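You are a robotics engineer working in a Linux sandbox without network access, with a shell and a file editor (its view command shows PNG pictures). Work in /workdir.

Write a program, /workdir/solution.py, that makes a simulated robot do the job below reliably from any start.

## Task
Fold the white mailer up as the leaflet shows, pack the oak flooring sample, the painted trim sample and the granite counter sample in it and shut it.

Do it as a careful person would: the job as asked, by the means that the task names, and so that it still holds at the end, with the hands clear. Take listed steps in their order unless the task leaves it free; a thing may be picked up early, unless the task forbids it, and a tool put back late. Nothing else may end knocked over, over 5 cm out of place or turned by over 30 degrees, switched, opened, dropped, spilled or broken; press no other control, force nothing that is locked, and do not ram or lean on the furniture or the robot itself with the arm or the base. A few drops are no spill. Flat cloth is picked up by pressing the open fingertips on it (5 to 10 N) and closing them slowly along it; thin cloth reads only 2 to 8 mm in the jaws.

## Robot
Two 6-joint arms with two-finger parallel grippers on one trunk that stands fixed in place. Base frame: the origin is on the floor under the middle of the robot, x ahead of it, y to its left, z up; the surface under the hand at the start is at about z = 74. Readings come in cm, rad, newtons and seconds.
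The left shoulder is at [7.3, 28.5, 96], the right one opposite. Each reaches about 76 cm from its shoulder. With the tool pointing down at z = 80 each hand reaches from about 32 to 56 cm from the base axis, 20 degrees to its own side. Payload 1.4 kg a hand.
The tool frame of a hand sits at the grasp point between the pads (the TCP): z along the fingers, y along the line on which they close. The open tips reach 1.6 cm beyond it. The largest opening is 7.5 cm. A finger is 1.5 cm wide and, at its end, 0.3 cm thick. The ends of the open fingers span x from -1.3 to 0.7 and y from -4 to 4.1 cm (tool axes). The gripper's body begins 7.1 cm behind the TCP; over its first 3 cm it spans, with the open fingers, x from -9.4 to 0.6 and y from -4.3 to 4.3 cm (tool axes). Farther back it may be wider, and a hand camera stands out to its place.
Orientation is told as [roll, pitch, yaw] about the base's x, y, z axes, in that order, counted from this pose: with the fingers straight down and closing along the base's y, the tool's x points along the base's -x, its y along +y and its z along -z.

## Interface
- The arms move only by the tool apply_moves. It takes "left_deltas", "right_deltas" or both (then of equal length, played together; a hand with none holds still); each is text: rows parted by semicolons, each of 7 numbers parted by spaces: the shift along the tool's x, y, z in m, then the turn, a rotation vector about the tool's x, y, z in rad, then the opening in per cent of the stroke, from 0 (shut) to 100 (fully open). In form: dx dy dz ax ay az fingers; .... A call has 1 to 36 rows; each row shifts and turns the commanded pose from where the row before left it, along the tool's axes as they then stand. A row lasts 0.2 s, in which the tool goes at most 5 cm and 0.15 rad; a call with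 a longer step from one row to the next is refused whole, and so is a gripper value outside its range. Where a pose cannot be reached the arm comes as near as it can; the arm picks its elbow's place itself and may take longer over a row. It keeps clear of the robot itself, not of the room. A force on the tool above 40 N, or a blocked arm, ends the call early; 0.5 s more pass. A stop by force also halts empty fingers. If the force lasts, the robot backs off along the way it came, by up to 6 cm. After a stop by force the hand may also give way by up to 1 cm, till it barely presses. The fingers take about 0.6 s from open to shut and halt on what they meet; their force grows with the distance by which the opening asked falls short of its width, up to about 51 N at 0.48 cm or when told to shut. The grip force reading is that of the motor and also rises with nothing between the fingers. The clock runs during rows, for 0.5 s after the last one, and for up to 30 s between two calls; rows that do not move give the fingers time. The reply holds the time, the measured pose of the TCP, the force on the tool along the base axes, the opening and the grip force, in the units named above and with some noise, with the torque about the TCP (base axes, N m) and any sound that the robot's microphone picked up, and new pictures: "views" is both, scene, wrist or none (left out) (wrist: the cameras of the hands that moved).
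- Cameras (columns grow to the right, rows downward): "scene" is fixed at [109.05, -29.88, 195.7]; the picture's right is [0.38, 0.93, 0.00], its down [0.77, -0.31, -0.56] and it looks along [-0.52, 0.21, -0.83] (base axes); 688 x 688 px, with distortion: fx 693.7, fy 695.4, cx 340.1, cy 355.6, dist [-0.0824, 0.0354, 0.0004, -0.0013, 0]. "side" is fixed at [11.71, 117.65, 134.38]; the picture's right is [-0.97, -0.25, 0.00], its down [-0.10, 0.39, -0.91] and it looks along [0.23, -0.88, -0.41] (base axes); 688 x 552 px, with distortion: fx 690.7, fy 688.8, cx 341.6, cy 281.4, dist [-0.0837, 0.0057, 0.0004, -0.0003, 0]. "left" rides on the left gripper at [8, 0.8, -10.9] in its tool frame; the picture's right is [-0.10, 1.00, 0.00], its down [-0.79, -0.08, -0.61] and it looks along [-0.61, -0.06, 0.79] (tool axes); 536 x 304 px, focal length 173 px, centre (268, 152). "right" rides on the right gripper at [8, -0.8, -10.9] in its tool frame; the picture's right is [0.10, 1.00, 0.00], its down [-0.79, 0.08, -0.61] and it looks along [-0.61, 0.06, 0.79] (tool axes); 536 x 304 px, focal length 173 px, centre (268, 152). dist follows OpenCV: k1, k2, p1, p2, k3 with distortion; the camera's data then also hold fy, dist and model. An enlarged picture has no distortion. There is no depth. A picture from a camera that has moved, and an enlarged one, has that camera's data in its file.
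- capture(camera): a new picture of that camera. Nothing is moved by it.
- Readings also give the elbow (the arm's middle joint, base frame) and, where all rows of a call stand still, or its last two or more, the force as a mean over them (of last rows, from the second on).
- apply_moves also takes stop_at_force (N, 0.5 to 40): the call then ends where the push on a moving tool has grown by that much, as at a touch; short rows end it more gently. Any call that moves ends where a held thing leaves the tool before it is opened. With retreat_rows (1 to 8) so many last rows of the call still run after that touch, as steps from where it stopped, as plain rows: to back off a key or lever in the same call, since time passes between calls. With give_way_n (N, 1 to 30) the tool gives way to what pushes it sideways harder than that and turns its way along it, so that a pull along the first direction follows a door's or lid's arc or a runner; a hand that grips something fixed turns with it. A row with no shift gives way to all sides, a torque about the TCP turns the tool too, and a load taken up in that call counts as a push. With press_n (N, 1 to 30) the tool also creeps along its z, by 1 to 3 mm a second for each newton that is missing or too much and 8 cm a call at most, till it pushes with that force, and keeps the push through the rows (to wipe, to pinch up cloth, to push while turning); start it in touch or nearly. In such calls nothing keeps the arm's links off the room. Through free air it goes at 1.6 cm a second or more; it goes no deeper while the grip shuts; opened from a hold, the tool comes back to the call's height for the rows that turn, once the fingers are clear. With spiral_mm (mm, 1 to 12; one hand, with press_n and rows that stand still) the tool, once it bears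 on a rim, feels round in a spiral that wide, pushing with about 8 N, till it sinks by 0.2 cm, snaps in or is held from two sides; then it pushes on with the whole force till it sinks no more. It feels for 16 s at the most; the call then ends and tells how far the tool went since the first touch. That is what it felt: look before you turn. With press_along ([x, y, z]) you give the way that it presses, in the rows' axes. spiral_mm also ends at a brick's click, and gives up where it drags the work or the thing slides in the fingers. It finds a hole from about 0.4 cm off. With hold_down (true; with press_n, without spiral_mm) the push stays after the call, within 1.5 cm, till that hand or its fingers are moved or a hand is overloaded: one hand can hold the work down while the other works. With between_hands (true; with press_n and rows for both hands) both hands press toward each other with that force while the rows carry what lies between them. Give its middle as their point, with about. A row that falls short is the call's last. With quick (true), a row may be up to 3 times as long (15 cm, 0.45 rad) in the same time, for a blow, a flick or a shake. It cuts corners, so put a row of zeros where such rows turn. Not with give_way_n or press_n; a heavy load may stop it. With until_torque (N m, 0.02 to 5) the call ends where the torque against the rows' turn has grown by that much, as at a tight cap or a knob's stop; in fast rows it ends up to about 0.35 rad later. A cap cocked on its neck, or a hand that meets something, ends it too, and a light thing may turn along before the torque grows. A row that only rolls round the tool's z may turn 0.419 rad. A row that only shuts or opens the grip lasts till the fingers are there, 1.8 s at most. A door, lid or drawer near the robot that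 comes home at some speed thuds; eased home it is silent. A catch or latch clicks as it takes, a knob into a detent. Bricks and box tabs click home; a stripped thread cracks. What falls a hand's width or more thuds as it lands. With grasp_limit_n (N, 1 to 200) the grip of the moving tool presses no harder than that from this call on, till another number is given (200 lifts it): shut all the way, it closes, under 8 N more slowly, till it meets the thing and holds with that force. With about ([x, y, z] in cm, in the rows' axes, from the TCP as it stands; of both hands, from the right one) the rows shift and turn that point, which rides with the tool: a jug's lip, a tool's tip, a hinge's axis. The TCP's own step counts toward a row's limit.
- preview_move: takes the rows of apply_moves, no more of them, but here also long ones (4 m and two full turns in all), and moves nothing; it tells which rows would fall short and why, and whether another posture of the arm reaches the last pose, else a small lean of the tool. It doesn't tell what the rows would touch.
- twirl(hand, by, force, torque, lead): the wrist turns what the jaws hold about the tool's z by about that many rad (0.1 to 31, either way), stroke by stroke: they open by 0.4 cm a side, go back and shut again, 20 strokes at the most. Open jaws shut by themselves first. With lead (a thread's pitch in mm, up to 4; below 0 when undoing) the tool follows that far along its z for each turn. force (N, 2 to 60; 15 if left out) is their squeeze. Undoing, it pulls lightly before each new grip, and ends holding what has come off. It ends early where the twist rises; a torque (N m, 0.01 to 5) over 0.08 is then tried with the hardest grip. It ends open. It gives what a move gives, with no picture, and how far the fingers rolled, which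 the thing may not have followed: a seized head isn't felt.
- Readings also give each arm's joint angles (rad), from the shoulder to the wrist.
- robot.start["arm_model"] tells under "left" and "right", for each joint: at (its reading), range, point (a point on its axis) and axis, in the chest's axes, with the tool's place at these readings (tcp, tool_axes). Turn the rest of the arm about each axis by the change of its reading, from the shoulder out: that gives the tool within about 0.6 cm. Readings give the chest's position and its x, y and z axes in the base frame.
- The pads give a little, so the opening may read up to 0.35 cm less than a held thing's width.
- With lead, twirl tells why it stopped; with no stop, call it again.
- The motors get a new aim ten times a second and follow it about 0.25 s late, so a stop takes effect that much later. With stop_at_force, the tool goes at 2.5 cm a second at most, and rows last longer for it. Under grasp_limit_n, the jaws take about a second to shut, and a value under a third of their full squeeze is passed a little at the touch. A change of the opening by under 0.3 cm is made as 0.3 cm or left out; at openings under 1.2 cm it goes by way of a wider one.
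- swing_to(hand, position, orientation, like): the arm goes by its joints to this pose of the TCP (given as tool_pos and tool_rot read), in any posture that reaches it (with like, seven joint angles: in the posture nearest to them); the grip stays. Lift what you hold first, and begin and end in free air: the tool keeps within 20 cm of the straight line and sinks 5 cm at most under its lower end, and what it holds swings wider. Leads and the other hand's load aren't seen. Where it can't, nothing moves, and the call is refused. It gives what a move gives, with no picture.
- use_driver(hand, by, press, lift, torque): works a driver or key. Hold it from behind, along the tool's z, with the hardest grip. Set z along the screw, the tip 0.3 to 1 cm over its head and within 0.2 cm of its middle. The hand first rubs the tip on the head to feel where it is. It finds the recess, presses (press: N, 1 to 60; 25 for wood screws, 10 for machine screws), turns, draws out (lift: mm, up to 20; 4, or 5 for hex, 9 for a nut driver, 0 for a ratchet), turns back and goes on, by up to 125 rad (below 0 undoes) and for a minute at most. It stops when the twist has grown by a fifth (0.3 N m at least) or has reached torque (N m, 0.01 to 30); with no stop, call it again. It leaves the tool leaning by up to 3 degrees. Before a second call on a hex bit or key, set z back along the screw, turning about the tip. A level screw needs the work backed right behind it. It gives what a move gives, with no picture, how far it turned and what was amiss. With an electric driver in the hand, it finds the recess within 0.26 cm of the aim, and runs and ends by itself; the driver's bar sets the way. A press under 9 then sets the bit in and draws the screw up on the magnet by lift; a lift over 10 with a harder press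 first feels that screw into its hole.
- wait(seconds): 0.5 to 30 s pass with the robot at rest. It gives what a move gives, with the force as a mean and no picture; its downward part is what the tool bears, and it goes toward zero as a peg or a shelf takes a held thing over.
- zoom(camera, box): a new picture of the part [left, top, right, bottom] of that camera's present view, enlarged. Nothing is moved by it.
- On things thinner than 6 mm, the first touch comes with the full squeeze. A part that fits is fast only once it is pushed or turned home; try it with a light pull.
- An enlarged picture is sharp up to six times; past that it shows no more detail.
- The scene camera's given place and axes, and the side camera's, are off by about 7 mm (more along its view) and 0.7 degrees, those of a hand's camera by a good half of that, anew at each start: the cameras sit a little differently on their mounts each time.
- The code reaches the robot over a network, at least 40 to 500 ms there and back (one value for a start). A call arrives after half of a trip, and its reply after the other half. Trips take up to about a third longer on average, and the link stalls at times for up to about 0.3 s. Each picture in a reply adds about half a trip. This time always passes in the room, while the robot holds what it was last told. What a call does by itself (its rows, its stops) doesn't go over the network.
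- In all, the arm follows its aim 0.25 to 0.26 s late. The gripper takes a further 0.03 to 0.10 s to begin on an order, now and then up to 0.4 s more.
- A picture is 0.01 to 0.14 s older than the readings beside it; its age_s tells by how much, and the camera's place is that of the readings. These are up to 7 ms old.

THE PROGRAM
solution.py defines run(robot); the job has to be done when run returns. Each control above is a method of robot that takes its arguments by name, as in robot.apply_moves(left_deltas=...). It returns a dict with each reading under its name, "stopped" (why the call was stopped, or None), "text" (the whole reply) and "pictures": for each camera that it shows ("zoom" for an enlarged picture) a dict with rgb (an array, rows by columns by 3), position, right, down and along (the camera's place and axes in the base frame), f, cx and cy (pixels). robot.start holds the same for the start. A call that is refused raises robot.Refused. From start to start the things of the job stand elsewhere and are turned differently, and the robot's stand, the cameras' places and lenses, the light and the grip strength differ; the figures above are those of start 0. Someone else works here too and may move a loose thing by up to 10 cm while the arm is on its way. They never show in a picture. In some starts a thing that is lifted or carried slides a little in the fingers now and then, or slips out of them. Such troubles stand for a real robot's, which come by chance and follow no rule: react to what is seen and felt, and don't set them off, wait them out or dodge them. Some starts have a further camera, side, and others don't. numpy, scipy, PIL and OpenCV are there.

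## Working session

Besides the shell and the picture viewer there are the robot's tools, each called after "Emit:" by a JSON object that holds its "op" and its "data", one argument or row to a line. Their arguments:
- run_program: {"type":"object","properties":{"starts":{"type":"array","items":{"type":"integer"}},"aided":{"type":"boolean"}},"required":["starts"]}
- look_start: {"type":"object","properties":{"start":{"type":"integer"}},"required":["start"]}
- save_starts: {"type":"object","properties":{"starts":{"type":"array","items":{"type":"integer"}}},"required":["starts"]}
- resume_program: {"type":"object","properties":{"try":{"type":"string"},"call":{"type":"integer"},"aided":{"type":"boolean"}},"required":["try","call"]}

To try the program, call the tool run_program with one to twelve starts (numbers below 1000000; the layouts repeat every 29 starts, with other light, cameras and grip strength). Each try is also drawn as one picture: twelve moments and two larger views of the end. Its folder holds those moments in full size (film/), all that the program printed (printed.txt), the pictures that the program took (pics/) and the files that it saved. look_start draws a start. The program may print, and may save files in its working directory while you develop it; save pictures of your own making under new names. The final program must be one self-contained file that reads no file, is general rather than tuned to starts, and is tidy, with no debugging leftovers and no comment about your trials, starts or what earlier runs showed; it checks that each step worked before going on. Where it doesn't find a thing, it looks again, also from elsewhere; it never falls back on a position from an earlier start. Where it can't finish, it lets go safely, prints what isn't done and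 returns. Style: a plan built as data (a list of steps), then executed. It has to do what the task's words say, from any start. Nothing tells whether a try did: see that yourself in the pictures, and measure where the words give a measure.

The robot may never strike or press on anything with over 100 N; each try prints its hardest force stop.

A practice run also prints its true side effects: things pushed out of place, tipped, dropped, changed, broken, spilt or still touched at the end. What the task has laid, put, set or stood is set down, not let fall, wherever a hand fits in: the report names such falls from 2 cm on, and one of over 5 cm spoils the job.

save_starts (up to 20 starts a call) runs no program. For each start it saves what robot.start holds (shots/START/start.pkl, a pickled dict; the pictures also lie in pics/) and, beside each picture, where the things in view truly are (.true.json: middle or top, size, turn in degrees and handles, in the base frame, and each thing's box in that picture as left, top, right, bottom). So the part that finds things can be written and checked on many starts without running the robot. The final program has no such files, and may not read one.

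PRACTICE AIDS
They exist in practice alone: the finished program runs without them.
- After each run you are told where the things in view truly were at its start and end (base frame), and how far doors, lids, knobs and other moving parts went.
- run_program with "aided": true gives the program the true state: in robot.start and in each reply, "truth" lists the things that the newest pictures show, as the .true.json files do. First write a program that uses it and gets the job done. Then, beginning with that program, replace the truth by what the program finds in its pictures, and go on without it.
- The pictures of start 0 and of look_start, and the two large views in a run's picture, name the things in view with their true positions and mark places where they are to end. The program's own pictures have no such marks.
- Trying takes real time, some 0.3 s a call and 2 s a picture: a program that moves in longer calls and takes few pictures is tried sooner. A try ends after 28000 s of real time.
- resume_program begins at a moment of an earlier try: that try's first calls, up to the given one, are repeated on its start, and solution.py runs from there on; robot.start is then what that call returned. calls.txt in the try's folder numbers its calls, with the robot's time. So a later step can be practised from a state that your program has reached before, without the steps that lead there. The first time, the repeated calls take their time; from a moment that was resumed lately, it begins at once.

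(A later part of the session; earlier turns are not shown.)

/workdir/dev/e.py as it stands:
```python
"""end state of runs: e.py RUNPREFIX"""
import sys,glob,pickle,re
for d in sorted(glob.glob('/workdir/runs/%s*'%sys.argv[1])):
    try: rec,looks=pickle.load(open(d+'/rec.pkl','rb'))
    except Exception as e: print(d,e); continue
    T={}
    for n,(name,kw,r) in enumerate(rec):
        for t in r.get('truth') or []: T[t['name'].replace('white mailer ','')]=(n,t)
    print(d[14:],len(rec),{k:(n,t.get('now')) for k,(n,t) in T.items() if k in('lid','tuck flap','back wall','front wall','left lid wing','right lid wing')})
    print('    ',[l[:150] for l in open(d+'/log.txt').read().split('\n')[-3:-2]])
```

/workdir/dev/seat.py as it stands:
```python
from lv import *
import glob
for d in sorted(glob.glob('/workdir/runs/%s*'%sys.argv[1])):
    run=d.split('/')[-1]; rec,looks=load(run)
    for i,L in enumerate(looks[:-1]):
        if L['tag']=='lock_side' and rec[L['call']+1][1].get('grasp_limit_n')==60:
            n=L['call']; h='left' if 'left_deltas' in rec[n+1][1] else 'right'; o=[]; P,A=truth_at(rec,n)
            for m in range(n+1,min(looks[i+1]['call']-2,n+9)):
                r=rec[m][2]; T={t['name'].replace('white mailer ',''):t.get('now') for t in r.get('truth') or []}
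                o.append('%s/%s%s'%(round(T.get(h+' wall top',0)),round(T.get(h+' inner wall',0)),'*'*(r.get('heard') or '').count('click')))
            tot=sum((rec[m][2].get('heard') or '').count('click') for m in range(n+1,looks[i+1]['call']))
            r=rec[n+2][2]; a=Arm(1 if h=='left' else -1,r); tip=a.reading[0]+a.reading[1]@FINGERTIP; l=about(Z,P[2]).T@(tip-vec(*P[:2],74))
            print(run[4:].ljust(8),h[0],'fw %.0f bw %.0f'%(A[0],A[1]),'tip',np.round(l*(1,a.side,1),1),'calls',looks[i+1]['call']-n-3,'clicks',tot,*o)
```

```bash
cd /workdir/dev; cat src/10_model.py src/20_arm.py
```

```text
"""Folds the white mailer, packs the three samples in it and shuts it.

Lengths are in cm, forces in N. The mailer's frame has its origin on the table under the middle
of its floor, X toward the lid and Y to the left. Moves are written for the left side and
mirrored for the right one.
"""
import re
from collections import namedtuple

import cv2
import numpy as np
from scipy.spatial.transform import Rotation

X, Y, Z = np.eye(3)
LEFT, RIGHT = 1, -1
SIDES = (LEFT, RIGHT)
NAME = {LEFT: "left", RIGHT: "right"}
TABLE = 74.0
CARD = 0.3


class Trouble(Exception):
    """A step did not come out as it should."""


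def require(condition, otherwise):
    if not condition:
        raise Trouble(otherwise)


def sided(side, name):
    """A panel's full name: the side's own where there is one on each side."""
    return name if name in PANELS else NAME[side] + " " + name


def vec(*parts):
    return np.array(parts, float)


def unit(v):
    return v / np.linalg.norm(v)


def cos(degrees):
    return np.cos(np.radians(degrees))


def sin(degrees):
    return np.sin(np.radians(degrees))


def cross(a, b):
    return np.array([a[1] * b[2] - a[2] * b[1], a[2] * b[0] - a[0] * b[2], a[0] * b[1] - a[1] * b[0]])


def rotation(vector):
    return cv2.Rodrigues(np.asarray(vector, float))[0]


def rotvec(matrix):
    return Rotation.from_matrix(matrix).as_rotvec()


def about(axis, degrees):
    return rotation(np.radians(degrees) * axis)


def wrapped(degrees, period=360):
    return (degrees + period / 2) % period - period / 2


# ---------------------------------------------------------------- the blank

Panel = namedtuple("Panel", "parent hinge axis outline")


def cut_blank():
    """The flat blank's panels, parents first; a positive angle about `axis` folds a panel up."""
    def both_halves(half):
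        return half + [(x, -y) for x, y in half[::-1]]

    panels = {
        "floor": (None, (0, 0), Z, both_halves([(-5.4, 9.33), (5.4, 9.33)])),
        "front wall": ("floor", (-5.4, 0), Y,
                       both_halves([(-11.3, 0.4), (-11.7, 0.9), (-12.46, 1.15), (-12.46, 9), (-5.4, 9)])),
        "back wall": ("floor", (5.4, 0), -Y, both_halves([(5.4, 9), (12.46, 9)])),
        "lid": ("back wall", (12.46, 0), -Y, both_halves([(12.46, 8.2), (22.85, 8.2)])),
        "tuck": ("lid", (22.85, 0), -Y,
                 both_halves([(22.85, 7.65), (27.5, 7.65), (28.45, 7.4), (29.15, 6.7), (29.4, 5.75)])),
    }
    ear = [(5.75, 9), (12.2, 9), (12.15, 11.5), (10.7, 13.85), (6.1, 13.85), (5.75, 13.5)]
    wing = [(12.85, 8.2), (22.3, 8.2), (20.2, 14.25), (17.3, 14.2), (15.5, 13), (14, 11.5), (13, 9.5)]
    inner = [(5.15, 17.11), (4.85, 23.8), (3.7, 23.8), (3.6, 24.15), (2, 24.15), (1.9, 23.8)]
    for side in SIDES:
        own = NAME[side] + " "
        for name, parent, outline in (
                ("front ear", "front wall", [(-x, y) for x, y in ear]),
                ("back ear", "back wall", ear),
                ("outer wall", "floor", [(-5.55, 9.33), (5.55, 9.33), (5.55, 16.43), (-5.55, 16.43)]),
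                ("wall top", own + "outer wall", [(-5.2, 16.43), (5.2, 16.43), (5.2, 17.11), (-5.2, 17.11)]),
                ("inner wall", own + "wall top", inner + [(-x, y) for x, y in inner[::-1]]),
                ("wing", "lid", wing)):
            panels[own + name] = (parent, (0, side * outline[0][1]), side * X, [(x, side * y) for x, y in outline])
    return {name: Panel(parent, vec(*hinge, CARD / 2), axis, np.array([(x, y, CARD / 2) for x, y in outline]))
            for name, (parent, hinge, axis, outline) in panels.items()}


PANELS = cut_blank()
PARTS = list(PANELS)
CREASES = PARTS[1:]
SLOTS = [np.array([(along * x, side * y, CARD / 2) for x, y in ((1.72, 8.33), (4, 8.33), (4, 8.78), (1.72, 8.78))])
         for along in SIDES for side in SIDES]


def panel_frames(place, angles):
    """The turns and shifts that take each panel from the flat blank to the base, given the creases' angles."""
    frames = {"floor": (about(Z, place[2]), vec(*place[:2], TABLE))}
    for name, angle in zip(CREASES, angles):
        panel = PANELS[name]
        turn, (parent_turn, parent_shift) = about(panel.axis, angle), frames[panel.parent]
        frames[name] = (parent_turn @ turn, parent_turn @ (panel.hinge - turn @ panel.hinge) + parent_shift)
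    return [np.array(column) for column in zip(*frames.values())]


# ---------------------------------------------------------------- the arms

DOWN = np.diag([-1.0, 1.0, -1.0])
FINGERTIP = vec(0, 0, 1.6)
FULL_GAP = 7.5

Key = namedtuple("Key", "position turn gap push pace lever", defaults=[FINGERTIP])
Key.__doc__ = "A TCP pose, the jaws' gap, the force to exert, the cm per row on the way and the tool's point that exerts it."


class Arm:
    """Kinematics and joint springs of one arm, and what it was last told."""

    UPPER, FORE, KINK, WRIST, TOOL = 26.4, 25.224, 0.2402, 7.41, vec(4.43, 0, 16.61)
    LOW = vec(-2.58, -1.535, 0.035, -1.535, -1.535, -2.059)
    HIGH = vec(2.58, 2.059, 3.054, 1.535, 1.535, 2.059)
    STIFFNESS = vec(7000, 6900, 6300, 1570, 1280, 1120)
    FRICTION = vec(22, 50, 46, 10, 9, 5)

    def __init__(self, side, reply):
        self.side, self.name, self.base = side, NAME[side], vec(6, 30 * side, 96)
        self.offset = np.zeros(6)
        self.trim = np.zeros(6)
        self.lead = np.zeros(6)
        self.adrift = False
        self.read(reply)
        self.take_over(self.gap)
        if np.linalg.norm(rotvec(self.told[1] @ DOWN)) < 0.04:
            self.told = (self.told[0], DOWN)

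    def read(self, reply):
        self.reading = (np.array(reply[self.name + "_tool_pos"], float),
                        Rotation.from_euler("xyz", reply[self.name + "_tool_rot"]).as_matrix() @ DOWN)
        self.joints = self.solve(*self.reading)[0]
        self.gap = reply[self.name + "_gripper_width"]
        self.force = np.array(reply[self.name + "_force"], float)

    @property
    def loaded(self):
        """Whether the jaws are shut on something as wide as a sample."""
        return bool(self.key.gap < 1 and self.gap > 4)

    def take_over(self, gap):
        """Goes on from where the arm stands."""
        self.told = self.reading
        self.key = Key(*self.pose(), gap, np.zeros(3), 3)
        self.aim = self.joints + self.offset

    def fall_back(self, before, after, lack):
        """Goes on from a row that ended so many cm short."""
        (position, turn), self.key, self.aim = after
        step = position - before[0][0]
        self.told, self.adrift = (position - step * min(1, lack / (np.linalg.norm(step) + 1e-9)), turn), True

    def pose(self):
        return self.chain(self.joints + self.offset)[:2]

    def chain(self, q):
        """The TCP's position and turn, and a point on each joint's axis with that axis."""
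        out = vec(np.cos(q[0]), np.sin(q[0]), 0)
        across = vec(-out[1], out[0], 0)

        def ray(angle):
            return np.sin(angle) * out + np.cos(angle) * Z

        shoulder = self.base + 2 * out
        elbow = shoulder + self.UPPER * ray(q[1])
        pitch = elbow + self.FORE * ray(q[1] + q[2] - self.KINK)
        link, yaw_axis = ray(q[1:4].sum()), ray(q[1:4].sum() + np.pi / 2)
        wrist = pitch + self.WRIST * link
        z = np.cos(q[4]) * link + np.sin(q[4]) * cross(yaw_axis, link)
        x = np.cos(q[5]) * yaw_axis + np.sin(q[5]) * cross(z, yaw_axis)
        turn = np.column_stack([x, cross(z, x), z])
        return (wrist + turn @ self.TOOL, turn, np.array([self.base, shoulder, elbow, pitch, wrist, wrist]),
                np.array([Z, across, across, across, yaw_axis, z]))

    def solve(self, position, turn):
        """The joint angles of a pose, and by how many rad they keep off the nearest limit."""
        wrist, z = position - turn @ self.TOOL - self.base, turn[:, 2]
        swing = np.arctan2(wrist[1], wrist[0])
        out = vec(np.cos(swing), np.sin(swing), 0)
        yaw = -np.arcsin(np.clip(z @ vec(-out[1], out[0], 0), -1, 1))
        dip = np.arctan2(z @ out, z[2]) % (2 * np.pi)
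        yaw_axis = np.cos(dip) * out - np.sin(dip) * Z
        roll = np.arctan2(turn[:, 0] @ cross(z, yaw_axis), turn[:, 0] @ yaw_axis)
        far, high = wrist @ out - 2 - self.WRIST * np.sin(dip), wrist[2] - self.WRIST * np.cos(dip)
        span = np.hypot(far, high)
        bend = np.arccos(np.clip((span ** 2 - self.UPPER ** 2 - self.FORE ** 2) / (2 * self.UPPER * self.FORE), -1, 1))
        lift = np.arctan2(far, high) - np.arctan2(self.FORE * np.sin(bend), self.UPPER + self.FORE * np.cos(bend))
        q = vec(swing, lift, bend + self.KINK, dip - lift - bend - self.KINK, yaw, roll)
        return q, min((q - self.LOW).min(), (self.HIGH - q).min(), (self.UPPER + self.FORE - span) / 10)

    def torques(self, q, key):
        position, turn, points, axes = self.chain(q)
        return np.cross(axes, position + turn @ key.lever - points) @ key.push

    def row(self, key):
        """The row that brings the true hand to the key, allowing for soft joints and their friction."""
        q = self.solve(key.position, key.turn)[0]
        slack = self.FRICTION / self.STIFFNESS
        self.lead = np.clip(self.lead + q - self.aim, -slack, slack)
        order = q - self.offset + self.trim + self.lead + self.torques(q, key) / self.STIFFNESS
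        position, turn = self.chain(np.clip(order, self.LOW + 0.01, self.HIGH - 0.01))[:2]
        shift, spin = self.told[1].T @ (position - self.told[0]), rotvec(self.told[1].T @ turn)
        shift, spin = (np.round(v * min(1, most / (np.linalg.norm(v) + 1e-9)), 5)
                       for v, most in ((shift / 100, 0.049), (spin, 0.148)))
        self.told = (self.told[0] + self.told[1] @ shift * 100, self.told[1] @ rotation(spin))
        self.key, self.aim = key, q
        return " ".join("%.5f" % v for v in (*shift, *spin)) + " %.1f" % min(100, 100 * key.gap / FULL_GAP)

    def between(self, keys):
        """One key for each row on straight lines through the keys."""
        rows, last = [], self.key
        for key in keys:
            spin = rotvec(last.turn.T @ key.turn)
            count = int(max(1, *np.ceil([np.linalg.norm(key.position - last.position) / key.pace - 1e-6,
                                         np.linalg.norm(spin) / 0.13, np.linalg.norm(key.push - last.push) / 6,
                                         abs(key.gap - last.gap) / 2.6])))
            for share in np.arange(1, count + 1) / count:
                position, gap, push = (a + (b - a) * share for a, b in (
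                    (last.position, key.position), (last.gap, key.gap), (last.push, key.push)))
                rows.append(key._replace(position=position, turn=last.turn @ rotation(spin * share), gap=gap, push=push))
            last = key
        return rows

    def swing(self, start, end):
        """Keys from one pose to another by the joints."""
        a, b = self.solve(start.position, start.turn)[0], self.solve(end.position, end.turn)[0]
        coarse = [self.chain(q)[:2] for q in np.linspace(a, b, 9)]
        count = int(1 + 8 * max(max(np.linalg.norm(p - q) / 4.2, np.linalg.norm(rotvec(r.T @ s)) / 0.125)
                                for (p, r), (q, s) in zip(coarse, coarse[1:])))
        return [Key(*self.chain(a + (b - a) * share)[:2], start.gap + (end.gap - start.gap) * share, end.push, 4.5)
                for share in np.arange(1, count + 1) / count]


class Rig:
    """Plays keys on the two arms."""

    def __init__(self, robot):
        self.robot, self.reply, self.clicks = robot, robot.start, 0
        self.arms = {side: Arm(side, robot.start) for side in SIDES}

    def take(self, reply):
        self.reply = reply
        self.clicks += (reply.get("heard") or "").count("click")
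        for arm in self.arms.values():
            arm.read(reply)
        return reply

    def move(self, paths, carrying=False, **options):
        """Plays a list of keys on each of the given sides, together.

        Card that gives way in the jaws ends a call like a lost load; unless a load is carried, the move goes on.
        """
        rows = {side: self.arms[side].between(keys) for side, keys in paths.items()}
        count = max(map(len, rows.values()))
        rows = {side: keys + keys[-1:] * (count - len(keys)) for side, keys in rows.items()}
        for first in range(0, count, 36):
            deltas, trail = {}, {}
            for side, keys in rows.items():
                arm = self.arms[side]
                trail[side], texts = [(arm.told, arm.key, arm.aim)], []
                for key in keys[first:first + 36]:
                    texts.append(arm.row(key))
                    trail[side].append((arm.told, arm.key, arm.aim))
                deltas[NAME[side] + "_deltas"] = ";".join(texts)
            reply = self.take(self.robot.apply_moves(**deltas, **options))
            if reply["stopped"]:
                for side, arm in self.arms.items():
                    arm.told, arm.adrift = arm.reading, True
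                    if side in rows:
                        arm.take_over(arm.key.gap)
                given = re.search(r"row (\d+).*held thing left", reply["stopped"])
                if carrying or not given:
                    raise Trouble(reply["stopped"])
                done = min(first + int(given[1]), count - 1)
                rest = {side: [arm.key] for side, arm in self.arms.items() if arm.key.push.any()}
                for side, keys in rows.items():
                    self.arms[side].key, rest[side] = keys[done], keys[done:]
                return self.move(rest, count == 1, **options)
            short = re.findall(r"(left|right) hand out of reach.*?row (\d+).*?short by ([\d.]+) cm", reply["text"])
            if short:
                row = min(int(number) for _, number, _ in short)
                for side in rows:
                    lack = sum(float(cm) for name, _, cm in short if name == NAME[side])
                    self.arms[side].fall_back(trail[side][row - 1], trail[side][row], lack)
                raise Trouble("the %s hand fell short" % short[0][0])

    def settle(self, side):
        """In free air, takes up what the arm lacks to its key. After a stop, it is the last order that is in doubt."""
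        arm = self.arms[side]
        if arm.adrift:
            arm.told, arm.adrift = arm.chain(arm.joints + arm.trim + arm.lead)[:2], False
        elif arm.aim[2] > 0.75:
            arm.trim = np.clip(arm.trim + 0.4 * (arm.aim - arm.joints - arm.offset), -0.05, 0.05)

    def wait(self, seconds):
        self.take(self.robot.wait(seconds=seconds))
```

View /workdir/pics/m.png

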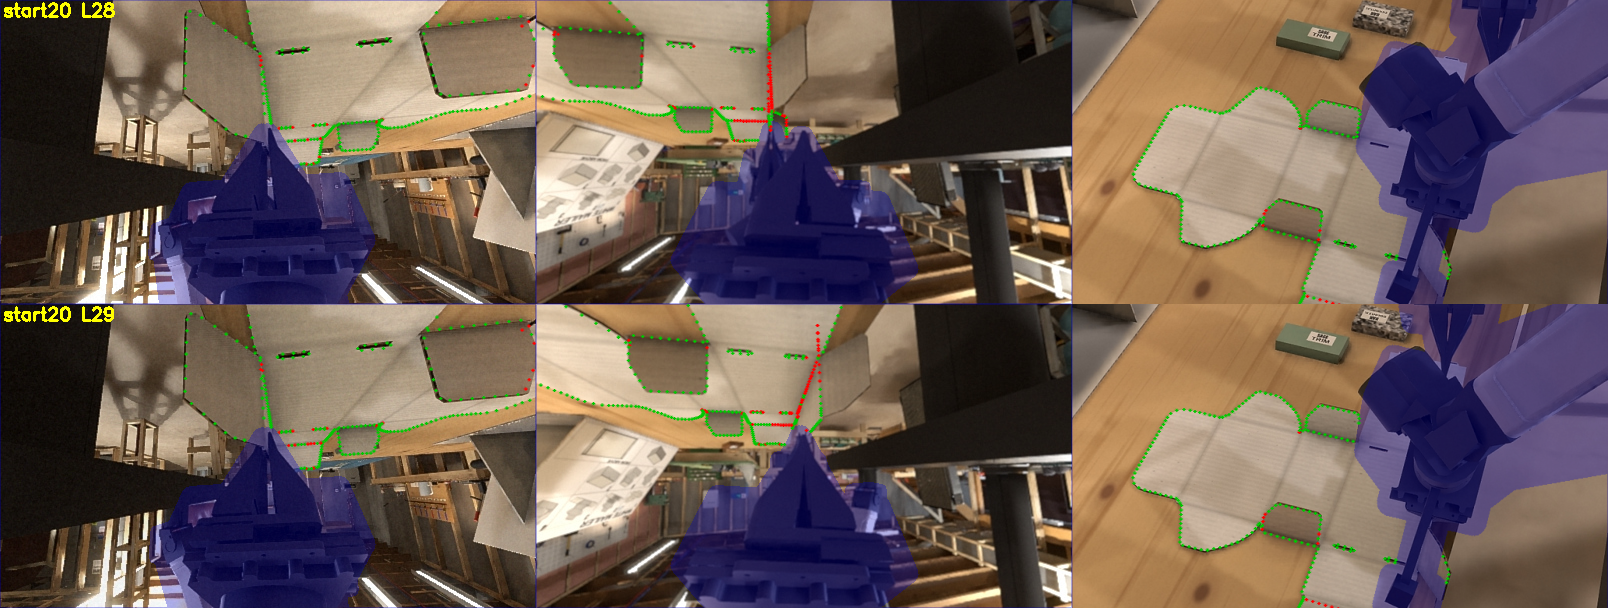

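```bash
cd /workdir/dev; grep -n -A45 "== pack the oak" ../runs/040_start22/log.txt | cut -c1-220; cat ../runs/040_start22/printed.txt | tail -5; python3 e.py 040; python3 seat.py 040 | tail -40
```

```text
72:== pack the oak flooring sample call 248 t360
73-  L47 c253 t366 find_sample<approach q0.86 [37.9 -0.2  0.8] d [-0.2  0.3 -0.2]
74-     find oak f [45.2 39.5  2.5] d [-0.2  0.3  3.5]
75-     call 255 stopped in row 5 (left hand): the held thing left the tool; the commanded pose is now the measured one
76-  TROUBLE stopped in row 5 (left hand): the held thing left the tool; the commanded pose is now the measured one @ pack>lay_in>convey>move>move call 255 | l tip [ 6.9 37.8  2.6] gap 0.00 F [-1.4 -1.2  0.4] | r tip [-1
77-  L48 c260 t375 back_off q0.86 [37.9  0.1  0.8] d [-0.2  0.6 -0.2]
78:== pack the oak flooring sample attempt 1 call 260 t375
79-  L49 c265 t380 find_sample<approach q0.86 [37.9 -0.1  0.9] d [-0.2  0.4 -0.1]
80-     find oak f [45.2 39.5  0. ] d [-0.   0.4  1. ]
81-  L50 c270 t390 lay_in<pack q0.85 [37.9 -0.1  0.8] d [-0.2  0.4 -0.2]
82-== pack the painted trim sample call 277 t403
83-  L51 c282 t409 find_sample<approach q0.84 [38.1 -0.2  0.5] d [-0.1  0.3 -0.5]
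84-     find paint [ 53.5 -29.7  61. ] d [-0.1  0.2  1. ]
85-  L52 c287 t416 lay_in<pack q0.88 [38.1 -0.2  0.5] d [-0.1  0.3 -0.5] low=95
86-== pack the granite counter sample call 293 t428
87-  L53 c298 t433 find_sample<approach q0.89 [38.1 -0.3  0.2] d [-0.   0.2 -0.8]
88-     find grani [ 39.8 -32.8   0. ] d [-0.2 -0.   1. ]
89-     call 300 stopped in row 21 (right hand): the held thing left the tool; the commanded pose is now the measured one
90-  TROUBLE stopped in row 21 (right hand): the held thing left the tool; the commanded pose is now the measured one @ pack>lay_in>convey>move>move call 300 | l tip [-10.7  37.1  16.1] gap 7.50 F [-1.6 -0.3 -0.9] | r ti
91-  L54 c305 t447 back_off q0.82 [38.  -0.2  0.3] d [-0.1  0.3 -0.7]
92-== pack the granite counter sample attempt 1 call 305 t447
93-  L55 c310 t453 find_sample<approach q0.89 [38.1 -0.2  0.2] d [ 0.   0.3 -0.8]
94-     find grani [ 37.  -21.7  82.5] d [-0.4  0.  -0.5]
95-  L56 c315 t459 find_sample<approach q0.88 [38.1 -0.2  0.3] d [ 0.   0.3 -0.7]
96-     find grani [ 37.  -21.3  83.6] d [-0.4  0.4  0.6]
97-  L57 c320 t464 lay_in<pack q0.86 [38.1 -0.2  0.2] d [-0.   0.3 -0.8]
98-== fold the tuck call 326 t476
99-  L58 c330 t482 reach<hold_lid q0.81 [37.9 -0.2 -0.5] d [-0.2  0.3 -1.5]
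100-  L59 c334 t486 hold_lid<fold_tuck q0.81 [38.1 -0.3 -0.4] d [-0.1  0.2 -1.4]
101-  L60 c345 t500 carry<fold_tuck q0.86 [37.9  0.  -2.3] d [ 0.   0.3 -0.3] rw=171(172)
102-  L61 c349 t503 reach<fold_tuck q0.90 [38.   0.  -2.3] d [-0.   0.3 -0.3]
103-  L62 c360 t520 fold_tuck q0.86 [38.8  0.7 -5.7] d [-0.   0.6 -0.7] fw=86(89) tuck=86(84)
104-== fold the wings call 360 t520
105-  L63 c364 t523 reach<pinch_wing q0.86 [38.8  0.6 -5.7] d [ 0.   0.5 -0.7]
106-  L64 c375 t540 fold_wings q0.87 [38.8  0.4 -7. ] d [0.1 0.4 0. ] lw=102(100) rw=105(104)
107-== shut the lid call 375 t540
108-  L65 c379 t544 reach<lower_lid q0.82 [38.8  0.5 -7.2] d [ 0.1  0.5 -0.2]
109-  L66 c384 t548 lower_lid<shut_lid q0.83 [38.6  0.4 -6.2] d [ 0.   0.4 -0.2] lid=31(30) tuck=114(114) lwt=93(89)
110-  L67 c388 t551 lower_lid<shut_lid q0.81 [38.6  0.4 -6.3] d [ 0.   0.4 -0.3] lid=51(51)
111-  L68 c392 t553 lower_lid<shut_lid q0.76 [38.7  0.4 -6.8] d [0.  0.4 0.2] lid=66(66) rwt=81(82)
112-  L69 c398 t565 shut_lid q0.80 [38.8  0.3 -6.5] d [ 0.1  0.4 -0.5] lid=87 tuck=86
113-END t565 calls 398
The mailer is folded, packed and shut.
040_start11 360 {'front wall': (355, 89.3), 'back wall': (354, 91.1), 'left lid wing': (359, 99.0), 'right lid wing': (359, 103.2), 'tuck flap': (355, 88.2), 'lid': (355, 91.5)}
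     ['  L64 c359 t517 shut_lid q0.77 [38.6  0.2 -1.7] d [ 0.5 -0.9 -0.7] lid=89 tuck=92 rw=100(103)']
040_start12 405 {'front wall': (400, 89.3), 'right lid wing': (404, 103.2), 'lid': (400, 91.5), 'back wall': (399, 91.1), 'tuck flap': (400, 88.2), 'left lid wing': (404, 99.0)}
     ['  L69 c404 t583 shut_lid q0.83 [38.3 -0.2 -2.2] d [-0.5 -0.4 -0.2] lid=88 tuck=92']
040_start13 361 {'front wall': (356, 89.3), 'right lid wing': (360, 103.2), 'back wall': (355, 91.1), 'lid': (356, 91.4), 'left lid wing': (360, 99.7), 'tuck flap': (356, 88.2)}
     ['  L64 c360 t480 shut_lid q0.82 [38.   0.4 -4. ] d [ 0.4 -0.4 -1. ] lid=88 tuck=94']
040_start17 336 {'front wall': (331, 89.3), 'back wall': (330, 91.1), 'left lid wing': (335, 99.5), 'right lid wing': (335, 103.2), 'lid': (331, 91.5), 'tuck flap': (331, 88.2)}
     ['  L60 c335 t480 shut_lid q0.84 [39.  -0.2 -5. ] d [-0.2 -0.9 -1. ] lid=88 tuck=97']
040_start2 357 {'front wall': (352, 89.3), 'back wall': (351, 91.1), 'left lid wing': (356, 100.2), 'lid': (352, 91.4), 'right lid wing': (351, 103.2), 'tuck flap': (352, 88.2)}
     ['  L65 c356 t636 shut_lid q0.81 [38.7 -4.7 -3.6] d [ 1.2 -0.3 -0.6] lid=89 tuck=100 lwt=65(89) row=90(90)']
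040_start20 188 {'front wall': (187, 89.6), 'back wall': (186, -0.0), 'left lid wing': (116, 0.0), 'right lid wing': (128, 0.0), 'lid': (140, 0.1), 'tuck flap': (25, -0.0)}
     ['== let go call 184 t284']
040_start22 399 {'front wall': (394, 89.3), 'right lid wing': (398, 103.2), 'back wall': (393, 91.1), 'lid': (394, 91.5), 'tuck flap': (394, 88.2), 'left lid wing': (398, 99.7)}
     ['  L69 c398 t565 shut_lid q0.80 [38.8  0.3 -6.5] d [ 0.1  0.4 -0.5] lid=87 tuck=86']
040_start26 350 {'front wall': (345, 89.3), 'right lid wing': (349, 103.2), 'back wall': (344, 91.1), 'lid': (345, 91.4), 'tuck flap': (345, 88.2), 'left lid wing': (349, 99.8)}
     ['  L63 c349 t581 shut_lid q0.87 [39.   0.1 -3.1] d [ 0.8 -1.  -2.1] lid=88 tuck=91']
040_start4 348 {'front wall': (343, 89.3), 'back wall': (342, 91.1), 'right lid wing': (347, 103.2), 'lid': (343, 91.4), 'left lid wing': (347, 99.2), 'tuck flap': (343, 88.2)}
     ['  L62 c347 t459 shut_lid q0.76 [37.6 -6.3 -0.4] d [ 0.5 -1.  -1.4] lid=88 tuck=93 lwt=71(87)']
040_start6 348 {'front wall': (343, 89.3), 'back wall': (342, 91.1), 'right lid wing': (347, 103.1), 'left lid wing': (347, 99.9), 'lid': (343, 91.4), 'tuck flap': (343, 88.2)}
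     ['  L62 c347 t551 shut_lid q0.80 [38.8 -0.1 -2. ] d [-0. -0.  1.] lid=88 tuck=86']
040_start7 348 {'front wall': (343, 89.3), 'right lid wing': (347, 103.2), 'back wall': (342, 91.1), 'left lid wing': (347, 98.7), 'lid': (343, 91.5), 'tuck flap': (343, 88.2)}
     ['  L62 c347 t451 shut_lid q0.76 [38.2  0.5 -4.3] d [-0.1  0.5  1.7] lid=88 tuck=92']
040_start8 382 {'front wall': (377, 89.3), 'back wall': (376, 91.1), 'right lid wing': (381, 103.2), 'lid': (377, 91.4), 'tuck flap': (377, 88.3), 'left lid wing': (381, 100.1)}
     ['  L69 c381 t582 shut_lid q0.85 [38.4 -0.3 -0.8] d [-0.4  0.2  0.2] lid=89 tuck=96']
start11  l fw 90 bw 90 tip [2.8 8.8 2. ] calls 8 clicks 2 99/62 85/80 87/80 87/80 87/79 69/111 82/98** 90/91
start11  r fw 90 bw 89 tip [2.3 8.6 2.6] calls 17 clicks 2 27/134 58/122 59/121 60/114 69/96 69/111 71/109 69/110
start12  l fw 90 bw 90 tip [1.9 8.3 2.9] calls 26 clicks 0 29/132 57/122 62/118 71/104 71/94 68/112 71/109 69/110
start12  l fw 90 bw 90 tip [1.4 8.4 2.7] calls 5 clicks 2 66/102 69/111 73/107 90/91** 90/90
start12  r fw 90 bw 90 tip [2.1 7.5 3.8] calls 12 clicks 2 99/61 93/70 92/72 92/72 94/69 81/87 83/85 83/85
start13  l fw 90 bw 90 tip [2.3 8.3 2.6] calls 13 clicks 2 99/62 90/75 90/75 90/75 88/78 80/88 81/87 81/87
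start13  r fw 90 bw 89 tip [1.9 8.8 2.7] calls 8 clicks 2 28/133 57/123 64/116 71/104 71/103 75/105 81/99** 90/91
start17  l fw 90 bw 90 tip [2.3 8.8 2.3] calls 4 clicks 2 98/64 75/105 84/96** 90/90
start17  r fw 89 bw 89 tip [1.9 7.8 3.1] calls 12 clicks 2 28/133 57/122 61/119 71/105 71/105 69/111 70/110 69/110
start2   l fw 90 bw 91 tip [2.4 9.7 1.8] calls 5 clicks 2 73/94 69/111 71/109 89/91** 90/90
start2   r fw 90 bw 88 tip [2.  9.1 2.1] calls 4 clicks 2 98/64 72/108 85/95** 90/90
start22  l fw 90 bw 90 tip [2.1 8.7 2.3] calls 9 clicks 2 35/128 57/122 61/118 71/105 70/105 69/111 76/104 90/90**
start22  r fw 90 bw 89 tip [2.2 8.3 2.9] calls 16 clicks 2 29/132 58/122 63/117 71/104 71/104 69/111 71/109 69/110
start26  l fw 90 bw 90 tip [2.5 9.7 1.6] calls 4 clicks 2 98/64 74/106 88/92** 90/90
start26  r fw 88 bw 88 tip [2.2 8.5 2.7] calls 9 clicks 2 28/133 57/122 64/116 71/104 70/95 73/107 79/101 84/96**
start4   l fw 92 bw 89 tip [2.6 9.8 2. ] calls 8 clicks 2 28/133 57/122 62/118 71/105 71/104 74/106 80/100** 87/93
start4   r fw 91 bw 87 tip [2.4 8.5 2.7] calls 8 clicks 2 98/63 69/111 70/110 70/109 70/109 68/112 81/100** 90/90
start6   l fw 90 bw 90 tip [1.8 8.3 3. ] calls 9 clicks 2 32/130 57/122 63/117 71/104 79/86 75/106 77/103 88/92**
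start6   r fw 89 bw 89 tip [1.8 8.8 2.3] calls 9 clicks 2 35/128 57/122 61/118 71/104 70/105 74/106 77/103 86/94**
start7   l fw 90 bw 89 tip [2.1 8.2 2.8] calls 9 clicks 2 34/128 57/122 63/116 71/105 70/105 69/111 76/104 90/91**
start7   r fw 90 bw 89 tip [2.1 9.5 1.6] calls 8 clicks 2 29/132 57/122 63/117 71/105 70/105 74/107 80/100** 90/91
start8   l fw 90 bw 91 tip [2.  7.5 3.2] calls 8 clicks 2 99/62 87/79 88/78 88/78 87/79 71/109 82/99** 90/90
start8   r fw 88 bw 89 tip [1.6 8.5 2.8] calls 9 clicks 2 33/130 57/122 61/118 70/104 74/92 73/108 78/102 90/90**
```

```bash
cd /workdir/dev; cat src/45_samples.py
```

```text
# ---------------------------------------------------------------- room to work in, and the samples

Grip = namedtuple("Grip", "side place lean bank", defaults=[0])
Grip.__doc__ = """A hand across a sample; the place is that of a mailer whose floor the sample would lie on, lengthwise.

The hand leans along the sample, and banks away from the lid.
"""
PACKING_LEANS, ALL_LEANS = (25, 32, 40), (12, 0, 25, 32, 40, -8, -16, -25)
# The fingers' turns for hooking a sample, by lean and roll, and how much worse than the others each one bites.
HOOKS = [(tool(0, lean) @ about(Z, roll), drawback) for lean, roll, drawback in (
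    (20, 0, 0), (32, 0, 0), (40, 0, 0), (47, 0, 0), (-10, 60, 0), (-30, 60, 0), (50, 30, 1), (52, 70, 3.5))]


def rim_points(name, place):
    """Points round a sample at a place."""
    outline = placed(sample_outline(name), place)
    return np.vstack(np.linspace(outline, np.roll(outline, 1, 0), 5, endpoint=False))


def seen_from(place, points):
    return (points - place[:2]) @ about(Z, place[2])[:2, :2]


def cells_at(cells, points):
    rows, columns = (np.clip(np.round((points[..., n] - GRID[0, 0, n]) / CELL), 0, cells.shape[n] - 1).astype(int) for n in (0, 1))
    return cells[rows, columns]


def room_in(cells):
    """For each cell, the distance to the nearest one that is not free; below 0 within those."""
    inside, outside = (cv2.distanceTransform(np.uint8(part), cv2.DIST_L2, 5) for part in (cells, ~cells))
    return CELL * (inside - outside)


def way(start, end, count):
    """Places from one to another that keep a blank's far end back as long as they can."""
    places, shares = np.linspace(start, end, count), np.linspace(0, 1, count)
    places[:, 0] = start[0] + (end[0] - start[0]) * (shares ** 2 if end[0] > start[0] else 1 - (1 - shares) ** 2)
    return places


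def strokes(name):
    """Straight pushes on a sample's sides, in its own frame: the fingertip's two ends, and the sample's places cm by cm."""
    for turn, (depth, span) in zip((0, 90, 180, 270), [SAMPLES[name][:2], SAMPLES[name][1::-1]] * 2):
        for offset, veer, _ in corners(np.linspace(2 - span / 2, span / 2 - 2, 3), (-25, 0, 25), 0):
            point, start = placed([(-depth / 2, offset), (-depth / 2 - 1.6, offset)], (0, 0, turn))
            step, places = placed(X, (0, 0, turn + veer)), [np.zeros(3)]
            while len(places) < 8 and abs(places[-1][2] - veer) < 35:
                lever = vec(*(point - places[-1][:2]), 0)
                spin = cross(lever, (*step, 0)) / (np.hypot(depth, span) ** 2 / 13 + lever @ lever)
                point = point + step
                places.append(places[-1] + (*step, 0) - cross(spin, lever) + np.degrees(spin))
                if len(places) > 3:
                    yield (start, start + len(places) * step), np.array(places)


class Tidier(Hands):
    """Chooses where to work, and handles the samples."""

    def __init__(self, robot):
        super().__init__(robot)
        self.table = self.work = self.bench = None
        self.way_back, self.over_box = [], False

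    def choose_places(self):
        """Finds the things, and a place for the folding where both arms reach well and the blank lies on bare table."""
        def cost(place):
            return (np.maximum(0, 1 - cells_at(room, placed(rim, place))).sum() / 2
                    + abs(place[0] - 36.5) + abs(place[1]) / 2 + abs(place[2]) / 2)

        self.locate(*SAMPLES)
        self.table = self.eyes.free_table()
        room, rim = room_in(self.table), MARK_POINT[MARK_POINT[:, 0] > -7]
        self.work = min(corners(np.arange(34.5, 41.1, 0.5), np.arange(-14, 15), (-8, -4, 0, 4, 8)), key=cost)
        self.bench = vec(max(38, self.work[0] + 1), self.work[1] / 2, 0)

    def needed_room(self):
        """The cells that the blank passes over, and those beside it that the hands need."""
        beside = vec((-13, 27), (11, 27), (11, -27), (-13, -27))
        return (footprint([placed(panel.outline, place) for panel in PANELS.values()
                           for place in (*way(self.eyes.place, self.work, 6), self.bench)], 1.5)
                | footprint([placed(beside, place) for place in (self.work, self.bench)])
                | (np.abs(GRID[..., 1] - self.bench[1]) < 20))

    def side_of(self, place):
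        return LEFT if place[1] > self.bench[1] else RIGHT

    def bare_table(self, name):
        """The cells that are free for a sample."""
        return self.table & ~footprint([self.eyes.outline(other) for other in self.eyes.samples if other != name], 1)

    def grip_key(self, grip, height, gap=FULL_GAP, **more):
        at = (grip.bank / 10, 0, 0.25 + 0.55 * abs(sin(grip.lean)) + 2.7 * sin(grip.bank) + height)
        return self.key(grip.side, at, about(Y, -grip.bank) @ tool(-90, grip.lean), gap, place=grip.place, **more)

    def ease_at(self, name, side, key):
        """The room that a hand has at a key by a sample, with the mailer and the other samples round it."""
        others = [np.c_[rim_points(other, place), np.full(20, TABLE + THICKNESS)]
                  for other, place in self.eyes.samples.items() if other != name]
        rims = self.eyes.rims()
        return min(self.ease(side, key, key._replace(position=key.position + 6 * Z)),
                   clearance(key, rims[rims[:, 2] > TABLE + 1.2]) - 1.5, *(clearance(key, points) - 0.4 for points in others))

    def best_grip(self, name, place, leans):
        """The easiest grip on a sample at a place, with the first of the leans that leaves room enough; or None."""
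        side = self.side_of(place)
        grips = [Grip(side, vec(*place[:2], wrapped(place[2] + turn - 90 * side) + 90 * side), lean)
                 for lean in leans for turn in (90, -90)]
        eases = [min(1, self.ease_at(name, side, self.grip_key(grip, 0))) for grip in grips]
        return grips[np.argmax(eases)] if max(eases) > 0 else None

    def parking(self, name, grip, keep_out):
        """The grip with which to put a sample down, near by, where it is out of the way and easy to pack."""
        arm, room = self.arms[grip.side], room_in(self.bare_table(name) & ~keep_out)
        places = corners(np.arange(28, 58, 1.5), grip.side * np.arange(22, 58, 1.5), np.arange(-30, 151, 30) * grip.side)
        rooms = np.array([cells_at(room, placed(rim_points(name, (0, 0, 90)), place)).min() for place in places])
        costs = (np.linalg.norm(places[:, :2] - grip.place[:2], axis=1) + np.abs(places[:, 2] - grip.place[2]) / 20
                 + 12 * np.maximum(0, 2.5 - rooms) + np.maximum(0, np.linalg.norm(places[:, :2] - arm.base[:2], axis=1) - 44))
        for place in places[np.argsort(costs)[:300]]:
            goal = grip._replace(place=place)
            if self.ease_at(name, goal.side, self.grip_key(goal, 0)) > 0.3 and self.best_grip(name, place + (0, 0, 90), PACKING_LEANS[:1]):
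                return goal
        raise Trouble("there is no room for the " + name)

    def find_sample(self, name, around=13):
        """Looks for a sample where it should be, or else all over the table; tells whether the first look found it."""
        self.eyes.look(name, around)
        found = self.eyes.find_again(name, around)
        if not found:
            self.locate(name)
        return found

    def travel_over_table(self, side, key):
        """Takes one hand to a key beside the mailer, round its standing parts."""
        if self.eyes.rims()[:, 2].max() > TABLE + 9:
            self.rest(10)
        self.travel({side: key}, 7)

    def approach(self, name, side, key):
        """Brings a hand to a key over a sample; tells whether that still lies where it was seen."""
        before = self.eyes.samples[name]
        self.travel_over_table(side, key)
        if not self.find_sample(name):
            self.travel_over_table(side, key)
        return np.linalg.norm((self.eyes.samples[name] - before) * (1, 1, 0.125)) < 2.5

    def hover(self, name, *choices):
        """Brings a hand over a sample, with one of the first choice of leans that allows a grip; gives the grip or None."""
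        def choose():
            return next(filter(None, (self.best_grip(name, self.eyes.samples[name], leans) for leans in choices)), None)

        for _ in range(4):
            grip, before = choose(), self.eyes.samples[name]
            if grip is None:
                return None
            if self.approach(name, grip.side, self.grip_key(grip, 6)):
                return grip._replace(place=grip.place + self.eyes.samples[name] - before)
        raise Trouble("the %s does not stay where it is seen" % name)

    def grasp(self, name, grip):
        self.move(grip.side, self.grip_key(grip, 3), self.grip_key(grip, 0, pace=1.2), *[self.grip_key(grip, 0, 0)] * 3, grasp_limit_n=60)
        self.check_load(name, grip.side)
        self.way_back = [(grip.side, self.arms[grip.side].key)]

    def check_load(self, name, side):
        require(abs(self.arms[side].gap - SAMPLES[name].width) < 0.7, "the %s is not in the jaws" % name)

    def convey(self, name, side, *keys):
        self.move(side, *keys, carrying=True)
        self.check_load(name, side)
        self.way_back += [(side, key) for key in keys]

    def skim(self, grip, goal):
        """Keys that take a sample to above another place, just high enough to clear the others."""
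        count = 2 + int(apart(grip.place, goal.place) / 3)
        return [self.grip_key(grip, 2.3, 0, pace=1.2),
                *(self.grip_key(grip._replace(place=place), 2.3, 0) for place in np.linspace(grip.place, goal.place, count))]

    def set_down(self, name, grip, height, gap):
        """Lowers the sample till it bears on what is at that height, and opens the jaws."""
        low = self.grip_key(grip, height, 0, pace=0.6)
        self.convey(name, grip.side, self.grip_key(grip, height + 1, 0, pace=1.8))
        for force in (3, 6):
            self.convey(name, grip.side, low, low._replace(push=-force * Z))
            rest = (self.arms[grip.side].pose()[0] - low.position)[2]
            if rest < 0.5:
                break
        require(height + rest < 4.8, "the %s does not go down" % name)
        self.way_back = []
        self.move(grip.side, *[self.grip_key(grip, height + max(0, rest), gap)] * 4)

    def put_back(self):
        """Takes a sample that is still in the jaws back to where it came from."""
        keys, self.way_back = self.way_back, []
        if keys and self.arms[keys[0][0]].gap > 4:
            self.move(keys[0][0], *(key._replace(pace=1.5) for _, key in keys[::-1]))
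            self.over_box = False

    def hook_key(self, side, point, hook, height=0, **more):
        """The key with the fingertips at a point of the table, leaning on the line from the shoulder."""
        heading = np.degrees(np.arctan2(*(point - self.arms[side].base[:2])[::-1]))
        return self.key(side, (0, 0, 0.4 + height), hook, place=(*point, heading), **more)

    def best_stroke(self, name, side):
        """The push within reach that takes a sample over bare table farthest toward where it is easily gripped."""
        def cost(start, path):
            places = [vec(*placed(on, place), place[2] + on[2]) for on in path[2:]]
            room = min(cells_at(rooms, placed(start, place)), *(cells_at(rooms, rim_points(name, on)).min() for on in places))
            away = places[-1][:2] - self.arms[side].base[:2]
            askew = abs(placed(Y, (0, 0, places[-1][2])) @ unit(away))
            return abs(np.linalg.norm(away) - 42) + 2 * askew + 2 * max(0, 0.5 - room)

        place = self.eyes.samples[name]
        rooms = room_in(self.bare_table(name) & ~footprint([placed(panel.outline, self.eyes.place) for panel in PANELS.values()]))
        pushes = [(cost(ends[0], path), ends, path[-1]) for ends, path in strokes(name)]
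        choices = [(price + drawback, ends, hook, goal) for price, ends, goal in pushes for hook, drawback in HOOKS]
        for _, ends, hook, goal in sorted(choices, key=lambda choice: choice[0])[:len(choices) // 2]:
            keys = [self.hook_key(side, end, hook) for end in placed(ends, place)]
            if self.ease(side, *keys) > -0.4 and min(self.ease_at(name, side, key) for key in keys) > -0.4:
                return ends, hook, goal
        raise Trouble("the %s is out of reach" % name)

    def nudge(self, name):
        """Hooks the shut fingers behind a sample that no grip reaches, and pushes it some way along the table."""
        def key(point, height=0, **more):
            return self.hook_key(side, point, hook, height, **more)

        def drawn_back(point):
            high = key(point, 2, gap=FULL_GAP)
            return high._replace(position=high.position - 8 * high.turn[:, 2])

        side = self.side_of(self.eyes.samples[name])
        ends, hook, goal = self.best_stroke(name, side)
        if self.approach(name, side, drawn_back(placed(ends[0], self.eyes.samples[name]))):
            place = self.eyes.samples[name]
            start, end = placed(ends, place)
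            self.move(side, key(start, 3.5), key(start, pace=0.9),
                      *(key(point, push=-2.5 * Z, pace=0.9) for point in (start, start, start, end, end)),
                      key(end), key(end, 4), drawn_back(end))
            self.eyes.samples[name] = vec(*placed(goal, place), place[2] + goal[2])
            self.find_sample(name)
            require(apart(self.eyes.samples[name], place) > 1.5, "the %s does not follow the fingers" % name)

    def shift(self, name, keep_out):
        """Brings a sample nearer, or parks it outside of some cells."""
        grip = self.hover(name, ALL_LEANS)
        if grip is None:
            return self.nudge(name)
        goal = self.parking(name, grip, keep_out)
        self.grasp(name, grip)
        self.convey(name, grip.side, *self.skim(grip, goal))
        self.set_down(name, goal, 0, FULL_GAP)
        self.move(grip.side, self.grip_key(goal, 6, pace=2))
        self.eyes.samples[name] = goal.place + (0, 0, 90)
        self.find_sample(name)

    def make_room(self):
        """Parks the samples that lie in the way, the nearest first, and those that would be hard to pack."""
        keep_out = self.needed_room()
        for _ in range(12):
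            awkward = [name for name, place in self.eyes.samples.items()
                       if cells_at(keep_out, rim_points(name, place)).any() or not self.best_grip(name, place, PACKING_LEANS)]
            if not awkward:
                return
            self.shift(min(awkward, key=lambda name: self.eyes.samples[name][0]), keep_out)
        raise Trouble("the %s is still in the way" % awkward[0])
```

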